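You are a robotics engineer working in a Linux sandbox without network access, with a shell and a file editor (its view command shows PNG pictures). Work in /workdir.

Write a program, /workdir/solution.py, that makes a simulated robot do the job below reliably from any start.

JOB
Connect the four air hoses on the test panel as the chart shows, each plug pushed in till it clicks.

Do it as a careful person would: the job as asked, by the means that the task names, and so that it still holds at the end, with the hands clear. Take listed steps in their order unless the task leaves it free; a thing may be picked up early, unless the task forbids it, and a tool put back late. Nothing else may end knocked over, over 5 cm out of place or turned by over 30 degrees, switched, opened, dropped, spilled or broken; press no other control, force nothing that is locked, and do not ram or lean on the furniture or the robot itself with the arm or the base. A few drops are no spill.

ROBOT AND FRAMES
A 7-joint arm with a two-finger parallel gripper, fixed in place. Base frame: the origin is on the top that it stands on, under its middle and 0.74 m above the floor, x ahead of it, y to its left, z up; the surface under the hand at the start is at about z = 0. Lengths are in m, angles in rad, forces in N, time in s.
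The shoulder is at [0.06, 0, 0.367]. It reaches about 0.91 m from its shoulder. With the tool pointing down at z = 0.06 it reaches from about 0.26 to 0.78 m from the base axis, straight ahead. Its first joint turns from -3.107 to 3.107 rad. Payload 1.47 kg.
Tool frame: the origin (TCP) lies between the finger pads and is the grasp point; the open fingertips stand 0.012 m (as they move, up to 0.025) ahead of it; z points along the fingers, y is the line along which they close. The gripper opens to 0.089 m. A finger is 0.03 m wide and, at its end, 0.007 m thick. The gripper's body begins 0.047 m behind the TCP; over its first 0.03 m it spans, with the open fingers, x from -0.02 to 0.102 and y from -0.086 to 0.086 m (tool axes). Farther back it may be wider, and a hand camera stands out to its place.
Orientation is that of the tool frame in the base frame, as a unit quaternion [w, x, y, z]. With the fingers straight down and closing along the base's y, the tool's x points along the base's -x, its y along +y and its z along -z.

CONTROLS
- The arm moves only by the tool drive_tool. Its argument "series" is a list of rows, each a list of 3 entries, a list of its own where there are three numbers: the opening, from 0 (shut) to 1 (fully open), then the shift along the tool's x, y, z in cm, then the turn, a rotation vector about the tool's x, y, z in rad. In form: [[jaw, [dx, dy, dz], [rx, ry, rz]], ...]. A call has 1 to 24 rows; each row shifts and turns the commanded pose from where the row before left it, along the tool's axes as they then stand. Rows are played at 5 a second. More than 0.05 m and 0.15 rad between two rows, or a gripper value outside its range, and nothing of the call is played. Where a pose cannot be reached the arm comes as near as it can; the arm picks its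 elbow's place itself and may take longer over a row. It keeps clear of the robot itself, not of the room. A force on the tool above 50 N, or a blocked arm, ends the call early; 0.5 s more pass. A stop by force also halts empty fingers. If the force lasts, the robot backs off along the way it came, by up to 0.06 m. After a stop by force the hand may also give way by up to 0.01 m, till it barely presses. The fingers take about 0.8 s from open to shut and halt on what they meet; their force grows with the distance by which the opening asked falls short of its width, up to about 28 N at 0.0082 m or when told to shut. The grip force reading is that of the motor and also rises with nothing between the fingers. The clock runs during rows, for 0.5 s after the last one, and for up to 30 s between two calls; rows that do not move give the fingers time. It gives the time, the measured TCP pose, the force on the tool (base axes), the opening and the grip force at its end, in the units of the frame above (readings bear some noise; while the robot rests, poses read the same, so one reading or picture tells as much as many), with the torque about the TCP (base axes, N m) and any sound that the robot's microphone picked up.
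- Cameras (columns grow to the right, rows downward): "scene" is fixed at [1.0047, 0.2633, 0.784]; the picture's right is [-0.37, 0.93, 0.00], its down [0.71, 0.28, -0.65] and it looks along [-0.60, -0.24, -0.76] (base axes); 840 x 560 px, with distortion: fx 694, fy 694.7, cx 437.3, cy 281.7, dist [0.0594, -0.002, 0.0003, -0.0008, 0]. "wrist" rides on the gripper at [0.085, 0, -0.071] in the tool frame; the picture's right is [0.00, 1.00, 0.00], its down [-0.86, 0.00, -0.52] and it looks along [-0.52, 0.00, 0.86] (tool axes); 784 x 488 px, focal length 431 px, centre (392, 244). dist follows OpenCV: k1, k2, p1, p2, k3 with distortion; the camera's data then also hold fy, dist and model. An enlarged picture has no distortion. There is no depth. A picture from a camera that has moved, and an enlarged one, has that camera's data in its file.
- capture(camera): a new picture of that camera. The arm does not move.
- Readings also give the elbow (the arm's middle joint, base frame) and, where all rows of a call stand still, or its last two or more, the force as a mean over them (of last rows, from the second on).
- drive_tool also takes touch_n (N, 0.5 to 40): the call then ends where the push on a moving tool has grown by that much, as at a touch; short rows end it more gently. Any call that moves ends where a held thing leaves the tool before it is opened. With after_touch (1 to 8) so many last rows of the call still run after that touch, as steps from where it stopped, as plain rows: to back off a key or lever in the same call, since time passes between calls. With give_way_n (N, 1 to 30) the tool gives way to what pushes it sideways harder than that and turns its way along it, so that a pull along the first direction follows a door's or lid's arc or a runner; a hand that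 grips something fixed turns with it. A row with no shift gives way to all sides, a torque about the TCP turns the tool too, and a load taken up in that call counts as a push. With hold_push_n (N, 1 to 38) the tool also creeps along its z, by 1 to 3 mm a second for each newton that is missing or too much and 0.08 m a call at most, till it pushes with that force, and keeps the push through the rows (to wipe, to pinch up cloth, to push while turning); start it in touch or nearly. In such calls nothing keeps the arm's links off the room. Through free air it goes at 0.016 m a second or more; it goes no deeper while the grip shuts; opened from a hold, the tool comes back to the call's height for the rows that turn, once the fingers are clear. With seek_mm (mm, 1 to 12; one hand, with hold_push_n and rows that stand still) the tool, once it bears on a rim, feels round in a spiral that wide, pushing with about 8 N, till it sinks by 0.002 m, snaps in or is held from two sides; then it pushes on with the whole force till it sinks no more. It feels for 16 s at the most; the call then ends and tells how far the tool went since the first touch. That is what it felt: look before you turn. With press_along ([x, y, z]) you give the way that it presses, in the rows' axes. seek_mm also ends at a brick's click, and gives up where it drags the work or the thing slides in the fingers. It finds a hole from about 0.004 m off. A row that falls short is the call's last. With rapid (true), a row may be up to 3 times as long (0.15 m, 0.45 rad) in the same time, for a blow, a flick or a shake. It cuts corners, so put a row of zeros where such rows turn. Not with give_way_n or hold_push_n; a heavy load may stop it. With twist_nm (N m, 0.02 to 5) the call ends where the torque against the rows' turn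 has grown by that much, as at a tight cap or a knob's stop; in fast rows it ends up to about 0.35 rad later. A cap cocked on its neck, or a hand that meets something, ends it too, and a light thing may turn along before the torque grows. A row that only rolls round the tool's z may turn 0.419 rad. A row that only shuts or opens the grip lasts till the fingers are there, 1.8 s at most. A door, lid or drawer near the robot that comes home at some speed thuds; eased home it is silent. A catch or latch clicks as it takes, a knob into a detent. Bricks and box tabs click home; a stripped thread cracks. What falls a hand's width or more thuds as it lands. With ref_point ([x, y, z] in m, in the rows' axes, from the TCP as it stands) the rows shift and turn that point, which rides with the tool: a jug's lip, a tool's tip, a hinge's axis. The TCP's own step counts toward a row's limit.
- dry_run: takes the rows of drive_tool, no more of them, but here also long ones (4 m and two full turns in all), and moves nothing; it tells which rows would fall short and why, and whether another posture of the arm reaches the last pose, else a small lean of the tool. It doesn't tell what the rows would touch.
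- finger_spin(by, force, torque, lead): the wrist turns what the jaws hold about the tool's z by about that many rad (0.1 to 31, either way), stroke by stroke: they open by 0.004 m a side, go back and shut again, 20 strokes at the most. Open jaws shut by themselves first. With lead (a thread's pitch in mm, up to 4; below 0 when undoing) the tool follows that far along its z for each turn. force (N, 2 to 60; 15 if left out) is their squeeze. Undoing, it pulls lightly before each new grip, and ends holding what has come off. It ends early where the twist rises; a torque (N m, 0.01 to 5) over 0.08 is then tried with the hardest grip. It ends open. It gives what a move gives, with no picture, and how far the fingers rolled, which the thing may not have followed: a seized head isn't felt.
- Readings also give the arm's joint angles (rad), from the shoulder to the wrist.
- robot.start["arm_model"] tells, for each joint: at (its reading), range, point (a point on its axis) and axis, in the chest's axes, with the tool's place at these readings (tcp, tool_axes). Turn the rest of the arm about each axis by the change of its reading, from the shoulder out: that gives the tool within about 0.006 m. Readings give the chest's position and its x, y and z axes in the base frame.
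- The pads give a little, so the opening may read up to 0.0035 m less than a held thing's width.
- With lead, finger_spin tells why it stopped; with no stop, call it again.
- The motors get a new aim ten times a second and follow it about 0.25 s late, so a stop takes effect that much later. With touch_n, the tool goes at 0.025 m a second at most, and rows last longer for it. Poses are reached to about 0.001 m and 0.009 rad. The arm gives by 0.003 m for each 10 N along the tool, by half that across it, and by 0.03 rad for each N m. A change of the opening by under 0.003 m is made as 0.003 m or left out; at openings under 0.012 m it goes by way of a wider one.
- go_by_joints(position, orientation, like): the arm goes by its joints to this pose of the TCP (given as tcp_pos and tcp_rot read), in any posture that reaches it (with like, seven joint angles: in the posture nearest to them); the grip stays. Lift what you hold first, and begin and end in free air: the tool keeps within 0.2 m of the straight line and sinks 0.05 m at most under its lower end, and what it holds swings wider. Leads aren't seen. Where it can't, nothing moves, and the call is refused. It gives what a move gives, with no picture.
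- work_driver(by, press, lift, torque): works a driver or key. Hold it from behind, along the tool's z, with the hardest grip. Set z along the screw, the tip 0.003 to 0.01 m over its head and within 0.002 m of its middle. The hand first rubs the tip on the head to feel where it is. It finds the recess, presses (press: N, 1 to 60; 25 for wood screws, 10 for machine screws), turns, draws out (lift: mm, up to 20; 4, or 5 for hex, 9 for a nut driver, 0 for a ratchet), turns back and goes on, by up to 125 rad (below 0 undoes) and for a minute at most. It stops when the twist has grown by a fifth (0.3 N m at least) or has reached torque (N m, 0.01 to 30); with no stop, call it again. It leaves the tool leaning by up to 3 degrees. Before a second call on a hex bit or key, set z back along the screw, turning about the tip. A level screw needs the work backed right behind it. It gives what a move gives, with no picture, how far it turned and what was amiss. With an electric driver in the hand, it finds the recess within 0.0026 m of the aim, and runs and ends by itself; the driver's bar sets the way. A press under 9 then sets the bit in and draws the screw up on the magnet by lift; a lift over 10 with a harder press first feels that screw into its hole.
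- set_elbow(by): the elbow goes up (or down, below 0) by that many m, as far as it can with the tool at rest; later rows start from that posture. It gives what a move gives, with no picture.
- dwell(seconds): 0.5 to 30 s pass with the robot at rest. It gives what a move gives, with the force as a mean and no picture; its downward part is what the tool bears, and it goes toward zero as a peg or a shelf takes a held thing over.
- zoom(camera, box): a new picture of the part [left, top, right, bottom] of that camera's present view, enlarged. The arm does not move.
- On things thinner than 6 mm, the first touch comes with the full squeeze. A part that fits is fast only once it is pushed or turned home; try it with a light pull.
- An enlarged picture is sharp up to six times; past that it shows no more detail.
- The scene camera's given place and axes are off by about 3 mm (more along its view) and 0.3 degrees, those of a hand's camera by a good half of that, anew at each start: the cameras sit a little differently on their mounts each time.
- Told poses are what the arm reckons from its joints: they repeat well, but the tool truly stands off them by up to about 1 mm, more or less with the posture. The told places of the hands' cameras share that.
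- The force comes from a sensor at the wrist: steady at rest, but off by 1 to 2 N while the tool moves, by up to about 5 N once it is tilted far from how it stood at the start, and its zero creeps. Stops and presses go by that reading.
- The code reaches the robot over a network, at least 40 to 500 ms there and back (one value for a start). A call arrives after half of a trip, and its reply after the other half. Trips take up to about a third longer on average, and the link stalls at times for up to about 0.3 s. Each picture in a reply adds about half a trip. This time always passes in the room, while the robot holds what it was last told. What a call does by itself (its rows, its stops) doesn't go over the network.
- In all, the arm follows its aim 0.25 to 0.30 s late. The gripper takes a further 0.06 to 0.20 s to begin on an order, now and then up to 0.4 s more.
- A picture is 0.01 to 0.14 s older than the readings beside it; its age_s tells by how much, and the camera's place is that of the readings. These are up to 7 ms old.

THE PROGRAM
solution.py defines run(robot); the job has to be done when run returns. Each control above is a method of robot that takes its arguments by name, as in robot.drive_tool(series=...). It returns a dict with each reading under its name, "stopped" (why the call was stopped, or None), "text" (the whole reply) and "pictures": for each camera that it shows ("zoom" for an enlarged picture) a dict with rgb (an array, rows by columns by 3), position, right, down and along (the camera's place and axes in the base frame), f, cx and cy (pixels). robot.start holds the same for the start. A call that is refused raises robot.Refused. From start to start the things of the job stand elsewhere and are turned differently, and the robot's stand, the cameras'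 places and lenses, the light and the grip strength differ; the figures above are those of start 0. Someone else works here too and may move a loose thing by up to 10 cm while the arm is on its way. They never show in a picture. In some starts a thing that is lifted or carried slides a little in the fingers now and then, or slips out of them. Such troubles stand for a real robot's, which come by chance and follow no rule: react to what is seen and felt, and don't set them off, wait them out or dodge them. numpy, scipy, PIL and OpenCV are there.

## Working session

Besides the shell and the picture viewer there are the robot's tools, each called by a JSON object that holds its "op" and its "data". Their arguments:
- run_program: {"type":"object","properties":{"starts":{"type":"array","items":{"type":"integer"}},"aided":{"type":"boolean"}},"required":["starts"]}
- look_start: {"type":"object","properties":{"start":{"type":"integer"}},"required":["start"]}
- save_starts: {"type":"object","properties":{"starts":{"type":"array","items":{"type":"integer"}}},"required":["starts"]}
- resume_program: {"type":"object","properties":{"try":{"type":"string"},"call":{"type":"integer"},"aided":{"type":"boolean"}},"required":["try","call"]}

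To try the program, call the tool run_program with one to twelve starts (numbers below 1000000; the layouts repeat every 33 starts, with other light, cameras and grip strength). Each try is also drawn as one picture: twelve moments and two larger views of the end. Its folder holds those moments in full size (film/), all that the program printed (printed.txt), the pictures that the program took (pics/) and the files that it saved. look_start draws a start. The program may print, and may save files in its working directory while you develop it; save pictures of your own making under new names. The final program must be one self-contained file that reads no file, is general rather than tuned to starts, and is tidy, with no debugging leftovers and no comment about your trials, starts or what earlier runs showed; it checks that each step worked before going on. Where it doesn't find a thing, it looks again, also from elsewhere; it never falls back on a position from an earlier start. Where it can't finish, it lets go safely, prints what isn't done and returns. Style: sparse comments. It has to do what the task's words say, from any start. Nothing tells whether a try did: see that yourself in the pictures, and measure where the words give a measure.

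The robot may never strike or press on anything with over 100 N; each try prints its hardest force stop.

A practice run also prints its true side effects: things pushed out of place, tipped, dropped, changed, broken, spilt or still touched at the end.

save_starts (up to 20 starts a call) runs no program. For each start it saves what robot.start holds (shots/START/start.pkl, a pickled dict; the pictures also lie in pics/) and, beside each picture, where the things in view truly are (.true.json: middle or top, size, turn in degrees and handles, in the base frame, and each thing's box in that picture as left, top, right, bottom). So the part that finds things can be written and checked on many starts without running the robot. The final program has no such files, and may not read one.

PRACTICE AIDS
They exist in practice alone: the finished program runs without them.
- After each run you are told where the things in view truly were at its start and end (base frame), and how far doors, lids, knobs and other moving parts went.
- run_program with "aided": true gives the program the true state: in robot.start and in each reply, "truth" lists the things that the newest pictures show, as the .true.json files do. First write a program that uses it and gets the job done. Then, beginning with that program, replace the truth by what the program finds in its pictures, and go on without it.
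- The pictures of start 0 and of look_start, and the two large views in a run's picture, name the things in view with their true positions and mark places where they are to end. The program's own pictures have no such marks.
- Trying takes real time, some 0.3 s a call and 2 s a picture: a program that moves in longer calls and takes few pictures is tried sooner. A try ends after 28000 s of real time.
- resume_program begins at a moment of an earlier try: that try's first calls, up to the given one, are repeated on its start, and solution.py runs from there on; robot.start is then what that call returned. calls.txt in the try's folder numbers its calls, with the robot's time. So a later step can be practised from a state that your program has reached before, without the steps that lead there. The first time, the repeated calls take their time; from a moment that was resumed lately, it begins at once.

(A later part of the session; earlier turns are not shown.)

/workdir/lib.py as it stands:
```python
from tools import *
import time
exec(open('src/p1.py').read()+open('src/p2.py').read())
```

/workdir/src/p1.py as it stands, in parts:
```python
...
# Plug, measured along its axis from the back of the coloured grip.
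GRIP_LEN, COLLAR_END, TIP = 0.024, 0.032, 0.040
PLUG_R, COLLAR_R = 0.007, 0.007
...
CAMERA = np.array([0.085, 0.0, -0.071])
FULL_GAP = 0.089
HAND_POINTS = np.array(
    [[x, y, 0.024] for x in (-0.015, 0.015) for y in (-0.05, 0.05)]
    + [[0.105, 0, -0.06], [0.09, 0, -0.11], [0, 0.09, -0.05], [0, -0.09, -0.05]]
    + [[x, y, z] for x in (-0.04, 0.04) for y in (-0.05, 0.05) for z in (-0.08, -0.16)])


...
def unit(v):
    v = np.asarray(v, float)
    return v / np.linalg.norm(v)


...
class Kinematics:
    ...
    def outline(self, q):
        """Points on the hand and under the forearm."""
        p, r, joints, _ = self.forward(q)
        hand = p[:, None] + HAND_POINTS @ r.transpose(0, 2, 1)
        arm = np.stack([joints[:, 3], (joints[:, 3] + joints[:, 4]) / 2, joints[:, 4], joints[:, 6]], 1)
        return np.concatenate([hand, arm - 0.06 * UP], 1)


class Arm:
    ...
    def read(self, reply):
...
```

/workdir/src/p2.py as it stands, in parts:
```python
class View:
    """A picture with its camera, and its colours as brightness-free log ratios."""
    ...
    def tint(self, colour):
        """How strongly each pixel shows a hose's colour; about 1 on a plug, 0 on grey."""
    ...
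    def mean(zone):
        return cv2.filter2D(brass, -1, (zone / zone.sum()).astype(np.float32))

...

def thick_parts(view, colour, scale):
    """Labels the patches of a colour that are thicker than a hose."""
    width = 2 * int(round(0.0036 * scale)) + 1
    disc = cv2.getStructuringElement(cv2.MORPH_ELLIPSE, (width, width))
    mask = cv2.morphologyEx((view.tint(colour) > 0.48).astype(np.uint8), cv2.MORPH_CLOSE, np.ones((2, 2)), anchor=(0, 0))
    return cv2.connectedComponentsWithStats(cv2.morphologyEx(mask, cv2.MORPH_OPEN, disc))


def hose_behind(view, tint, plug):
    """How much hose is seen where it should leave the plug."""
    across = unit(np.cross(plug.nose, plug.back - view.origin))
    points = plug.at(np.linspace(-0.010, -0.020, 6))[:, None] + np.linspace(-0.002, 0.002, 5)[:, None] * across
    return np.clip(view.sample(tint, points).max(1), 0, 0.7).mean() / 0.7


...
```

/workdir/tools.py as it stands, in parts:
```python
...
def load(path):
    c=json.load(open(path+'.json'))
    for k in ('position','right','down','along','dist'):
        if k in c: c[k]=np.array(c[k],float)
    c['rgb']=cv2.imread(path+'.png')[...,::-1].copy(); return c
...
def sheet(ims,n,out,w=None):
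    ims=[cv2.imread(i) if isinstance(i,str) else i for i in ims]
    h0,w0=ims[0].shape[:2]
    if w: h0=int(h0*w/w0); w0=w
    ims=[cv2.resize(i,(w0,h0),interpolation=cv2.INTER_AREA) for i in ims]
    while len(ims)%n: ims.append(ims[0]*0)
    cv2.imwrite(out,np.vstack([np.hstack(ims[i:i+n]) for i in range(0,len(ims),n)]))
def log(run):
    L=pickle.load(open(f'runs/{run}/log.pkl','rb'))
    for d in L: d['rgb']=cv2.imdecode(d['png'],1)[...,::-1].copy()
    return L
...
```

View /workdir/tmp/a.png

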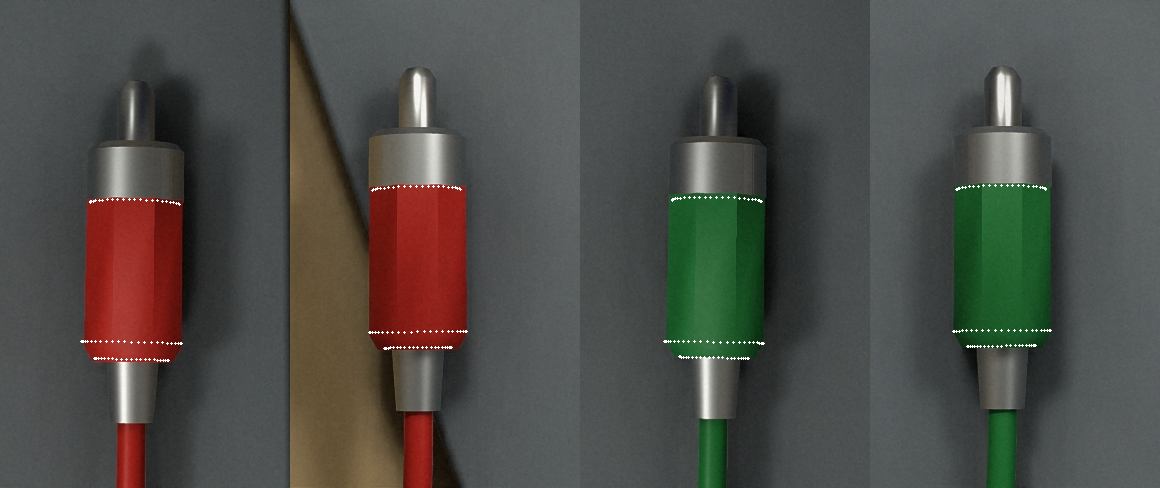

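```bash
cd /workdir && python - <<'EOF'
s=open('/workdir/src/p2.py').read()
old=s[s.index('def thick_parts'):s.index('def hose_behind')]
new='''def thick_parts(view, colour, scale):
    """Labels the patches of a colour that are thicker than a hose."""
    mask = (cv2.GaussianBlur(view.tint(colour), (0, 0), 0.7) > 0.48).astype(np.uint8)
    core = cv2.distanceTransform(mask, cv2.DIST_L2, 5) > 0.0038 * scale
    near = cv2.distanceTransform((~core).astype(np.uint8), cv2.DIST_L2, 5) < 0.0058 * scale
    return cv2.connectedComponentsWithStats(mask * near)


'''
open('/workdir/src/p2.py','w').write(s.replace(old,new))
EOF
python t2.py; python - <<'EOF'
from lib import *
for r in ('007_start1','007_start6'):
    L=log(r)
    for i,d in enumerate(L[:45]):
        if d['tag'].startswith('look') and d['cam']=='wrist':
            e=L[i+1]; print(d['age_s'],e.get('age_s'),L[i+2].get('age_s'),1e3*(np.array(d['position'])-e['position']),1e3*(np.array(d['along'])-e['along']),d['t'],e['t'])
EOF
```

```text
007_start1 over red2 [ 5.6   1.92  6.95 21.97  7.07] 0.09 [-1.6 -1.4  2.1]
007_start1 over redA [ 5.39  1.77  6.81 22.    7.02] 0.09 [-2.1 -1.2  3.1]
007_start1 over green4 [ 5.53  1.96  6.9  21.9   7.03] 0.18 [-1.1 -1.1  2.6]
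007_start1 over greenC [ 5.45  2.01  6.94 22.14  7.1 ] 0.08 [-3.  -1.5  3.7]
007_start1 over blueB [ 5.54  1.98  6.92 22.14  7.08] 0.08 [-2.9 -1.9  3.5]
007_start1 over yellow3 [ 5.51  1.93  6.86 21.9   7.  ] 0.14 [-2.4 -1.1  2.5]
007_start1 over blue1 [ 5.56  1.85  6.89 22.03  7.08] 0.1 [-1.9 -2.4  3. ]
007_start1 over yellowD [ 5.38  1.86  6.78 21.87  6.95] 0.14 [-1.7 -1.6  3.8]
007_start4 over red2 [ 5.63  2.01  7.03 22.19  7.12] 0.18 [-0.9  1.   1.5]
007_start4 over redA [ 5.69  1.89  6.96 22.05  7.1 ] 0.07 [-0.9  2.3  0.7]
007_start4 over green4 [ 5.6   1.9   6.95 22.1   7.09] 0.09 [-0.5  1.2  1.4]
007_start4 over greenC [ 5.52  1.99  6.94 22.03  7.05] 0.08 [0.1 1.6 0.4]
007_start4 over blueB [ 5.63  1.89  6.94 22.14  7.09] 0.07 [-0.8  2.3  0.4]
007_start4 over yellow3 [ 5.44  1.85  6.81 21.95  7.01] 0.07 [-0.5  0.9  1.4]
007_start4 over blue1 [ 5.58  1.87  7.06 22.4   7.18] 0.09 [-2.9  2.4  1.2]
007_start4 over yellowD [ 5.34  1.89  6.72 21.79  6.9 ] 0.08 [1.1 2.5 0.3]
007_start6 over red2 [ 5.71  2.07  7.19 22.74  7.29] 0.08 [-5.7  4.1  3.2]
007_start6 over redA [ 5.52  1.92  6.94 22.19  7.06] 0.08 [-0.1  2.1  3.9]
007_start6 over greenC [ 5.51  2.    6.92 22.07  7.04] 0.26 [0.5 2.4 4. ]
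007_start6 over green4 [ 5.63  1.94  7.01 22.53  7.21] 0.12 [-3.9  3.1  3.1]
007_start6 over green4 [ 5.56  1.81  6.77 21.88  6.94] 0.13 [3.3 1.6 3.4]
007_start6 over blueB [ 5.56  1.98  6.94 22.15  7.07] 0.1 [-0.6  2.7  3.8]
007_start6 over yellow3 [ 5.55  1.92  6.92 22.13  7.03] 0.08 [-0.9  2.5  3.9]
007_start6 over yellowD [ 5.4   1.94  6.8  21.89  6.95] 0.08 [1.5 2.7 3.6]
[0.0055 0.0019 0.0069 0.0221 0.0071]
0.031 0.048 0.023 [ 0.   0.1 -0.1] [ 0.1 -0.1  0. ] 17.4 17.4
0.053 0.043 0.048 [ 0.1  0.  -0.3] [-1.3  0.1  0.4] 53.7 53.7
0.025 0.028 0.047 [0.  0.1 0. ] [0.2 0.2 0. ] 89.3 89.3
0.023 0.047 0.052 [ 0.1 -0.1 -0.1] [-1.2  0.4  0.4] 125.8 125.8
0.028 0.055 0.024 [ 0.1  0.  -0.1] [-0.9 -0.2  0.2] 162.0 162.0
0.109 0.117 0.109 [ 0.1 -0.1  0. ] [-0.3 -0.1 -0.1] 16.6 16.6
0.121 0.108 0.118 [ 0.1 -0.1 -0.2] [-0.7  0.2  0.2] 56.6 56.6
0.126 0.123 0.116 [0.2 0.1 0.1] [-1.2 -0.3  0.4] 92.4 92.4
0.129 0.103 0.115 [ 0.1  0.1 -0.1] [0.1 0.2 0.1] 127.1 127.1
0.117 0.104 0.124 [ 0.2 -0.1  0.2] [0.4 0.1 0.1] 153.6 153.6
```

```bash
cd /workdir && sed -i 's/GRIP_LEN, COLLAR_END, TIP = 0.024, 0.032, 0.040/GRIP_LEN, TIP = 0.022, 0.040/; s/^GRIP_RIMS = .*/GRIP_RIMS = ((0.0, 0.0055), (0.002, 0.0069), (GRIP_LEN, 0.0071))/' src/p1.py && python t1.py | grep fit; python - <<'EOF'
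from lib import *
ims=[]
for r in ('007_start1','007_start4','007_start6'):
    L=log(r); S=[d['rgb'].mean(2) for d in L[:7] if d['cam']=='wrist']
    for m in (S[0],np.max(S,0)):
        ims.append(cv2.resize(cv2.cvtColor((255*(m[280:420,120:664]/255)**.6).astype('uint8'),cv2.COLOR_GRAY2BGR),None,fx=3,fy=3,interpolation=cv2.INTER_NEAREST))
sheet(ims[:4],1,'tmp/a.png')
EOF
```

```text
    fit up/lat/ax [-1.4 -1.4  2. ] yaw -0.9 guess 7 pitch 0.5 90 miss 0.09 [1. 0.] 0.15
    fit up/lat/ax [-2.3 -1.3  3.1] yaw 0.4 guess 2 pitch -0.5 90 miss 0.09 [1.   0.01] 0.17
    fit up/lat/ax [-1.3 -1.1  2.5] yaw -0.7 guess 7 pitch -0.1 90 miss 0.18 [1.   0.02] 0.19
    fit up/lat/ax [-2.9 -1.5  3.8] yaw 0.2 guess 4 pitch -1.3 90 miss 0.08 [1.   0.01] 0.17
    fit up/lat/ax [-2.7 -1.9  3.6] yaw -0.5 guess 8 pitch -1.0 90 miss 0.08 [1.   0.01] 0.2
    fit up/lat/ax [-2.7 -1.1  2.4] yaw -0.8 guess 1 pitch -0.0 90 miss 0.14 [1. 0.] 0.21
    fit up/lat/ax [-1.8 -2.4  3. ] yaw -0.3 guess 6 pitch -0.1 90 miss 0.1 [1.   0.01] 0.14
    fit up/lat/ax [-2.2 -1.7  3.8] yaw -0.0 guess 4 pitch -0.2 90 miss 0.15 [1. 0.] 0.17
    fit up/lat/ax [-0.6  1.   1.6] yaw -0.5 guess 6 pitch -1.6 90 miss 0.18 [1. 0.] 0.16
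    fit up/lat/ax [-0.7  2.3  0.6] yaw 0.1 guess 7 pitch -1.1 90 miss 0.09 [1. 0.] 0.2
    fit up/lat/ax [-0.4  1.2  1.4] yaw -0.8 guess 6 pitch -1.5 90 miss 0.09 [1.   0.01] 0.14
    fit up/lat/ax [0.1 1.6 0.4] yaw 0.4 guess 7 pitch -0.1 90 miss 0.08 [1.   0.02] 0.16
    fit up/lat/ax [-0.6  2.3  0.4] yaw -0.1 guess 9 pitch -1.4 90 miss 0.09 [1.  0.1] 0.17
    fit up/lat/ax [-0.7  0.9  1.4] yaw -0.5 guess 2 pitch 0.2 90 miss 0.08 [1. 0.] 0.22
    fit up/lat/ax [-2.1  2.4  1.4] yaw 0.1 guess 5 pitch -2.4 90 miss 0.16 [1.   0.07] 0.23
    fit up/lat/ax [0.2 2.4 0.3] yaw -0.3 guess 1 pitch 0.6 90 miss 0.15 [1. 0.] 0.23
    fit up/lat/ax [-3.7  3.9  3.7] yaw -0.9 guess 7 pitch -2.8 90 miss 0.28 [1.   0.02] 0.21
    fit up/lat/ax [0.1 2.1 3.9] yaw -0.2 guess 3 pitch -1.2 90 miss 0.09 [1. 0.] 0.17
    fit up/lat/ax [0.4 2.4 3.9] yaw 0.2 guess 7 pitch -1.5 90 miss 0.25 [1.   0.01] 0.18
    fit up/lat/ax [-2.8  3.   3.4] yaw -0.9 guess 6 pitch -2.4 90 miss 0.2 [1.   0.02] 0.23
    fit up/lat/ax [2.9 1.7 3.3] yaw -0.8 guess 4 pitch -0.3 90 miss 0.15 [1.   0.01] 0.21
    fit up/lat/ax [-0.5  2.7  3.8] yaw 0.4 guess 6 pitch -1.3 90 miss 0.11 [1. 0.] 0.21
    fit up/lat/ax [-0.9  2.5  3.9] yaw -0.4 guess 8 pitch -1.9 90 miss 0.08 [1. 0.] 0.16
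    fit up/lat/ax [ 0.5  3.4 -1.6] yaw 76.7 guess 127 pitch -44.6 48 miss 0.14 [0.28 0.  ] 0.24
    fit up/lat/ax [-0.6  4.4 -0.3] yaw 62.8 guess 51 pitch -44.4 47 miss 0.14 [0.16 0.  ] 0.23
    fit up/lat/ax [-2.1  4.3  1. ] yaw 60.6 guess 45 pitch -43.9 46 miss 0.14 [0.58 0.  ] 0.21
    fit up/lat/ax [1.  2.7 3.5] yaw 0.1 guess 1 pitch 0.3 90 miss 0.11 [1. 0.] 0.28
```

View /workdir/tmp/a.png

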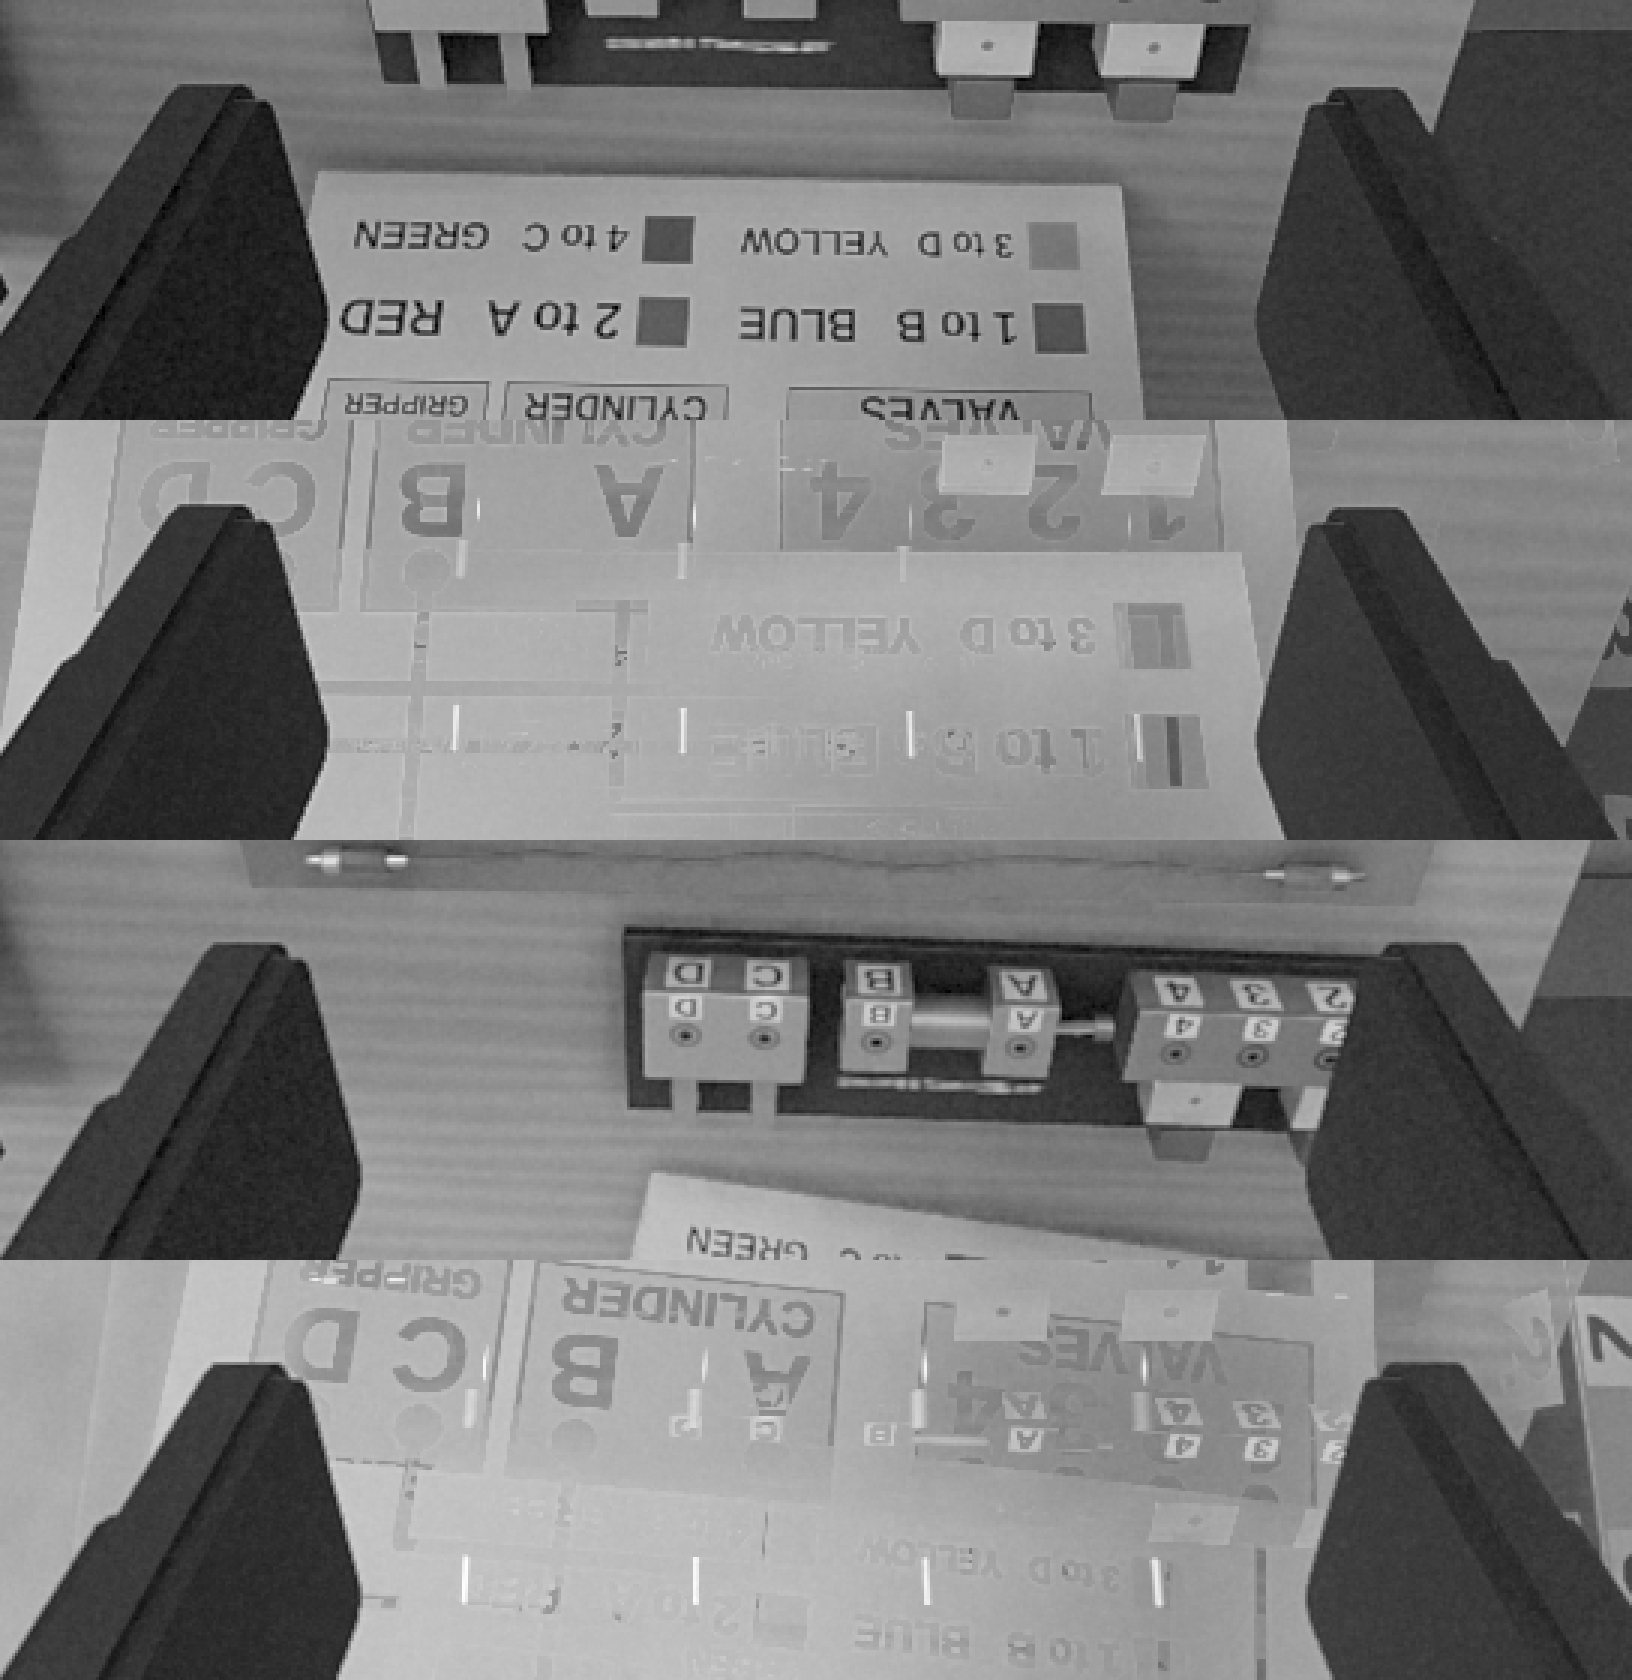

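```bash
cd /workdir && cat >> src/p2.py <<'EOF'


def finger_corners(light):
    """Row of the open fingers' front corners and columns of their inner corners, or None."""
    corners = []
    for half in (light[270:410, 130:300], light[270:410, :-130][:, :-171:-1]):
        dark = np.median(half[110:130, 35:60])
        rising = np.clip((half - dark) / (np.median(half[:, 140:]) - dark + 1e-3), 0, 1)
        _, labels = cv2.connectedComponents((rising < 0.4).astype(np.uint8))
        finger = cv2.resize(rising, None, fx=5, fy=5, interpolation=cv2.INTER_LINEAR) < 0.4
        finger &= np.kron(cv2.dilate(np.uint8(labels == labels[120, 48]), np.ones((3, 3))), np.ones((5, 5))) > 0
        rows, columns = np.nonzero(finger)
        if not 50 < rows.min() < 350 or not 350 < columns.max() < 750:
            return None
        corners.append((270 + np.sort(rows)[100] / 5, 130 + np.sort(columns)[-30] / 5))
    (row_a, left), (row_b, right) = corners
    return ((row_a + row_b) / 2, left, light.shape[1] - right) if abs(row_a - row_b) < 5 else None
EOF
python - <<'EOF'
from lib import *
A=[]
for s in range(33):
    d=pickle.load(open(f'shots/{s}/start.pkl','rb')); v=View(d['pictures']['wrist'])
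    c=finger_corners(v.light)
    if c: A.append([c[0],(c[1]+c[2])/2,(c[2]-c[1])/2]); print(s,np.round(A[-1],1),d['finger_gap'],end=' | ')
A=np.array(A); print(len(A),A.mean(0),np.median(A,0),A.std(0))
for r in ('007_start1','007_start4','007_start6'):
    L=log(r); c=finger_corners(np.max([View(d).light for d in L[:7] if d['cam']=='wrist'],0)); print(r,c[0],(c[1]+c[2])/2,(c[2]-c[1])/2)
EOF
```

```text
4 [315.1 413.2 143.2] 0.0888 | 7 [314.2 389.7 159.1] 0.0889 | 8 [312.9 405.5 138.9] 0.0888 | 10 [316.3 389.6 158.2] 0.0888 | 13 [321.4 398.8 162.2] 0.0888 | 16 [330.1 392.4 163.6] 0.0889 | 21 [317.2 385.6 161.6] 0.0888 | 22 [321.4 419.6 150.4] 0.0888 | 27 [317.8 389.5 157.7] 0.0887 | 29 [317.3 404.  147.4] 0.0889 | 32 [315.6 392.5 165.1] 0.0887 | 11 [318.1182 398.2182 155.2182] [317.2 392.5 158.2] [ 4.5533 10.5185  8.4345]
007_start1 309.1 384.3 155.3Traceback (most recent call last):
  File "<stdin>", line 9, in <module>
TypeError: 'NoneType' object is not subscriptable
```

```bash
cd /workdir && python - <<'EOF'
s=open('/workdir/src/p2.py').read()
s=s[:s.index('def finger_corners')]+'''def mount_error(views):
    """How far the wrist camera sits off its told place (camera axes), by the open fingers' outline."""
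    light = np.log(np.max([v.light for v in views], 0) + 20)
    f, (cx, cy) = views[0].f, views[0].centre
    shifts = np.stack(np.meshgrid(*[np.arange(-28, 28, 0.5)] * 2), -1).reshape(-1, 1, 2)
    edges = FINGER_EDGES * f + (cx, cy)
    middle, seen = edges.mean((0, 1)), []
    for image in (light, light[:, ::-1]):
        score = 0
        for a, b in edges:
            points, outward = np.linspace(a, b, 12) + shifts - 0.5, unit([b[1] - a[1], a[0] - b[0]])
            outside, inside = (map_coordinates(image, (points + d * outward).T[::-1], order=1) for d in (1, -1))
            score = score + np.minimum(outside - inside, 0.6).mean(0)
        seen.append((middle + shifts[score.argmax(), 0] - (cx, cy)) / f)
    (left, row_a), (right, row_b) = seen
    nominal = np.append(FINGER_EDGES.mean((0, 1)), 1) * FINGER_DEPTH
    depth = 2 * nominal[0] / (left + right)
    error = nominal * (0, 1, 1) - depth * np.array([(left - right) / 2, (row_a + row_b) / 2, 1])
    return error if abs(row_a - row_b) * f < 5 and np.abs(error).max() < 0.009 else np.zeros(3)
'''
open('/workdir/src/p2.py','w').write(s)
s=open('/workdir/src/p1.py').read()
s=s.replace("FULL_GAP = 0.089\n","""FULL_GAP = 0.089
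# Outline of an open finger as the wrist camera sees it (tangents of the viewing angles).
FINGER_EDGES = np.array([[(-236, 109), (-209, 70)], [(-203, 66), (-186, 66)],
                         [(-173, 77), (-157, 137)], [(-157, 148), (-165, 173)]]) / 431.3
FINGER_DEPTH = 0.113
""")
open('/workdir/src/p1.py','w').write(s)
EOF
python - <<'EOF'
from lib import *
A=[]
for s in range(33):
    d=pickle.load(open(f'shots/{s}/start.pkl','rb')); v=View(d['pictures']['wrist']); t=time.time()
    c=mount_error([v]); A.append(c); print(s,np.round(1e3*c,1),end=' | ')
A=np.array(A)*1e3; print(len(A),A.mean(0),np.median(A,0),A.std(0),time.time()-t)
for r in ('007_start1','007_start4','007_start6'):
    L=log(r); c=mount_error([View(d) for d in L[:7] if d['cam']=='wrist']); print(r,1e3*c)
EOF
```

```text
0 [-2.5 -2.1  0.3] | 1 [ 2.3 -0.  -1.2] | 2 [-0.3 -0.9  5.1] | 3 [-0.1  0.5  0.6] | 4 [-1.7 -1.1  0.9] | 5 [ 1.1 -1.3  0.2] | 6 [-2.5  0.7  1.2] | 7 [ 0.6 -0.6  1.6] | 8 [ 2.1 -0.3  1.8] | 9 [ 1.  -1.4  3.2] | 10 [ 0.7 -1.5  0.6] | 11 [-0.1 -0.   4.8] | 12 [-0.  -2.6 -0.6] | 13 [-1.8 -1.9  3.7] | 14 [-0.4 -2.   1.8] | 15 [-1.3 -0.2  7.7] | 16 [-0.1 -4.   4.4] | 17 [-0.3 -2.3  2.8] | 18 [ 0.1 -0.9  4. ] | 19 [2.5 0.4 1.5] | 20 [-1.3 -1.4  4.7] | 21 [ 1.9 -0.8  3.5] | 22 [ 0.7 -3.   0. ] | 23 [1.1 0.7 2.2] | 24 [-1.2 -1.3  0.3] | 25 [-1.2  0.1  2.7] | 26 [-0.4 -2.1  3. ] | 27 [ 0.8 -2.   0.6] | 28 [-0.1 -0.2  0.3] | 29 [-0.3 -1.8  1.1] | 30 [ 2.5 -2.4  0.8] | 31 [-1.5 -0.1  1.8] | 32 [-0.1  0.5  6.7] | 33 [-0.0005 -1.0743  2.1796] [-0.1259 -1.1425  1.796 ] [1.329  1.1556 2.0598] 0.13797879219055176
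007_start1 [ 2.2512 -0.0367 -1.2299]
007_start4 [-1.7567 -1.1811  0.7553]
007_start6 [-2.5306  0.6479  1.0547]
```

```bash
cd /workdir && python - <<'EOF'
import numpy as np
E=np.array([[(-236, 109), (-209, 70)], [(-203, 66), (-186, 66)],[(-173, 77), (-157, 137)], [(-157, 148), (-165, 173)]])*1.0197+[0,4.2]
print(np.round(E,1).tolist())
EOF
cat runs/009_start1/printed.txt | head -70; sed -n 28,45p runs/009_start1/calls.txt | cut -c1-260
```

```text
[[[-240.6, 115.3], [-213.1, 75.6]], [[-207.0, 71.5], [-189.7, 71.5]], [[-176.4, 82.7], [-160.1, 143.9]], [[-160.1, 155.1], [-168.3, 180.6]]]
[0.668, 0.035, 0.07] [0.6681 0.0564 0.0894]
--- (0, 0) pos -0.1 0.4 -3.7 F 0.5 0.1 -0.1 rot [ 0.1  0.1 -0. ]  
  touch pos 0.2 -0.5 0.1 F 0.5 0.0 0.1 rot [ 0.   0.2 -0.1]  (38.8, 'stopped in row 1: the force on the tool ')
  hold pos 0.2 -0.0 2.9 F -0.3 0.2 8.8 rot [-0.5  0.1 -0.2]  (41.5, '')
  out pos -1.7 -0.5 -6.4 F 0.4 0.1 -0.2 rot [-0.4  0.6 -0.2]  
--- (1.5, 0) pos 1.7 -0.1 -2.5 F 0.6 0.1 0.0 rot [-0.1 -0.1 -0. ]  
  touch pos 0.7 -0.3 0.2 F -2.8 -0.3 3.6 rot [-0.3  0.1 -0.3]  (46.4, 'stopped in row 1: the force on the tool ')
  hold pos 0.4 -0.0 2.9 F -1.1 -0.4 9.2 rot [-0.5 -0.4 -0.3]  (49.0, '')
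  out pos -1.0 -0.0 -7.2 F 0.6 -0.1 -0.4 rot [ 0.1 -0.  -0.3]  
--- (0, -1.5) pos -0.3 -1.8 -2.7 F 0.4 0.0 0.1 rot [-0.  -0.1  0.3]  
  touch pos 0.2 -0.9 0.1 F 0.6 0.1 0.3 rot [ 0.1 -0.   0.2]  (53.9, 'stopped in row 1: the force on the tool ')
  hold pos 0.1 -0.5 3.1 F -0.8 0.4 9.0 rot [-0.9 -0.1  0.1]  (56.6, '')
  out pos -1.9 -1.6 -6.2 F 0.7 0.0 -0.5 rot [-0.4  0.3  0.2]  
--- (2.5, 0) pos 2.2 -0.5 -3.4 F 0.6 0.0 0.0 rot [0.1 0.3 0.1]  
  touch pos 1.0 -1.1 1.0 F -2.8 -0.7 2.9 rot [-0.1  0.4 -0.1]  (61.7, 'stopped in row 1: the force on the tool ')
  hold pos 0.4 -0.6 3.2 F -0.7 -0.6 8.0 rot [-0.6 -0.1 -0.1]  (64.4, '')
  out pos -1.6 -1.3 -7.5 F 0.4 0.0 -0.4 rot [-0.1  0.2 -0.1]  
start pos 0.1 -0.7 -3.3 F 0.4 0.2 -0.2 rot [-0.   0.3 -0.2]  
  touch pos 0.6 -1.0 0.8 F 0.2 -0.2 0.9 rot [-0.1  0.3 -0. ]  (69.2, 'stopped in row 1: the force on the tool ')
  step pos 0.8 -0.7 1.5 F 0.9 -1.9 2.8 rot [-0.5  0.1 -0.1]  
  step pos 0.6 -0.9 2.0 F 0.5 -0.8 4.2 rot [-0.4  0.2 -0.1]  
  step pos 0.5 -0.8 2.9 F -2.0 -0.5 6.5 rot [-0.4  0.2 -0.1]  
  step pos 0.4 -0.8 3.1 F -1.6 0.1 8.7 rot [-0.5  0.1 -0.1]  
  step pos 0.6 -0.8 4.4 F -2.1 -0.0 9.9 rot [-0.5  0.1 -0.1]  
  step pos 0.4 -0.8 4.6 F -1.0 -0.4 11.1 rot [-0.5 -0.1 -0.2]  
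  step pos 0.5 -0.5 5.2 F -2.5 -0.4 13.9 rot [-0.7 -0.1 -0.2]  
  step pos 0.3 -0.5 5.4 F -1.5 0.1 15.2 rot [-0.6 -0.3 -0.1]  
  step pos 0.4 -0.4 6.1 F -2.7 0.1 18.0 rot [-0.7 -0.2 -0.1]  
  step pos 0.2 -0.4 9.7 F 1.5 0.0 13.7 rot [-0.6 -0.5 -0.1] snap 
  pull pos 0.2 -0.4 9.7 F 3.2 -0.2 10.9 rot [-0.5 -0.5  0.1] snap 
  pull pos 0.1 -0.7 9.5 F 2.5 0.3 6.6 rot [-0.3 -0.7  0.3] snap 
  pull pos 0.1 -0.7 9.5 F 4.6 0.1 4.6 rot [-0.1 -0.7  0.3] snap 
  pull pos 0.1 -0.8 9.4 F 4.7 0.4 1.9 rot [ 0.1 -0.5  0.4] snap 
  pull pos 0.3 -0.8 9.4 F 4.0 -0.2 -0.5 rot [ 0.1 -0.2  0.3] snap 
  pull pos 0.4 -0.9 9.3 F 3.5 0.4 -3.3 rot [ 0.3 -0.1  0.3] snap 
  pull pos 0.4 -1.0 9.5 F 3.2 0.9 -6.4 rot [0.4 0.  0.3] snap 
  pull pos 0.3 -1.1 9.3 F 4.5 0.1 -9.6 rot [0.6 0.  0.3] snap 
  pull pos 0.7 -1.2 3.9 F -5.2 1.8 -3.0 rot [ 0.4  0.3 -0. ] snap 
  pull pos 1.7 -1.3 -1.0 F 0.5 -0.1 0.1 rot [ 0.2 -0.  -0. ] snappop 
  pull pos 1.6 -1.2 -3.4 F 0.4 0.1 0.0 rot [ 0.2 -0.  -0. ] snappop 
  pull pos 1.6 -1.3 -5.5 F 0.3 0.0 -0.4 rot [ 0.2 -0.  -0. ] snappop 
  pull pos 1.5 -1.3 -7.4 F 0.3 -0.1 -0.2 rot [ 0.2 -0.  -0. ] snappop 
  pull pos 1.5 -1.3 -9.1 F 0.4 0.0 -0.1 rot [ 0.1 -0.1  0.2] snappop 
  pull pos 1.4 -1.2 -11.1 F 0.5 0.1 0.0 rot [ 0.1 -0.1  0.2] snappop 
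  pull pos 1.2 -1.1 -12.8 F 0.5 0.2 -0.2 rot [ 0.1 -0.1  0.2] snappop 
  pull pos 1.5 -1.1 -14.8 F 0.2 0.4 0.0 rot [ 0.1 -0.1  0.2] snappop 
  pull pos 1.4 -1.3 -17.1 F 0.4 0.1 -0.2 rot [ 0.1 -0.1  0.2] snappop 
  pull pos 1.7 -1.5 -18.9 F 0.3 0.1 -0.1 rot [ 0.1 -0.1  0.2] snappop 
  pull pos 1.4 -1.4 -20.8 F 0.5 0.4 -0.2 rot [ 0.1 -0.1  0.2] snappop 
  pull pos 1.4 -1.6 -22.8 F 0.4 0.2 -0.3 rot [ 0.1 -0.1  0.2] snappop 
  pull pos 1.4 -1.4 -24.8 F 0.2 0.3 -0.3 rot [ 0.1 -0.1  0.2] snappop 
  pull pos 1.3 -1.2 -26.6 F 0.2 0.2 -0.1 rot [ 0.1 -0.1  0.2] snappop 
  pull pos 1.3 -1.5 -29.1 F 0.3 0.1 -0.3 rot [ 0.1 -0.1  0.2] snappop 
  pull pos 1.1 -1.4 -31.1 F 0.3 0.3 -0.2 rot [ 0.1 -0.1  0.2] snappop 
28 33.8 s capture
29 34.0 s zoom
30 35.3 s drive_tool
31 35.5 s capture
32 36.5 s drive_tool
33 37.5 s drive_tool
34 38.8 s drive_tool
35 41.5 s drive_tool
36 42.5 s drive_tool
37 43.4 s drive_tool
38 44.2 s drive_tool
39 45.1 s drive_tool
40 46.4 s drive_tool
41 49.0 s drive_tool
42 50.1 s drive_tool
43 51.0 s drive_tool
44 51.8 s drive_tool
45 52.7 s drive_tool
```

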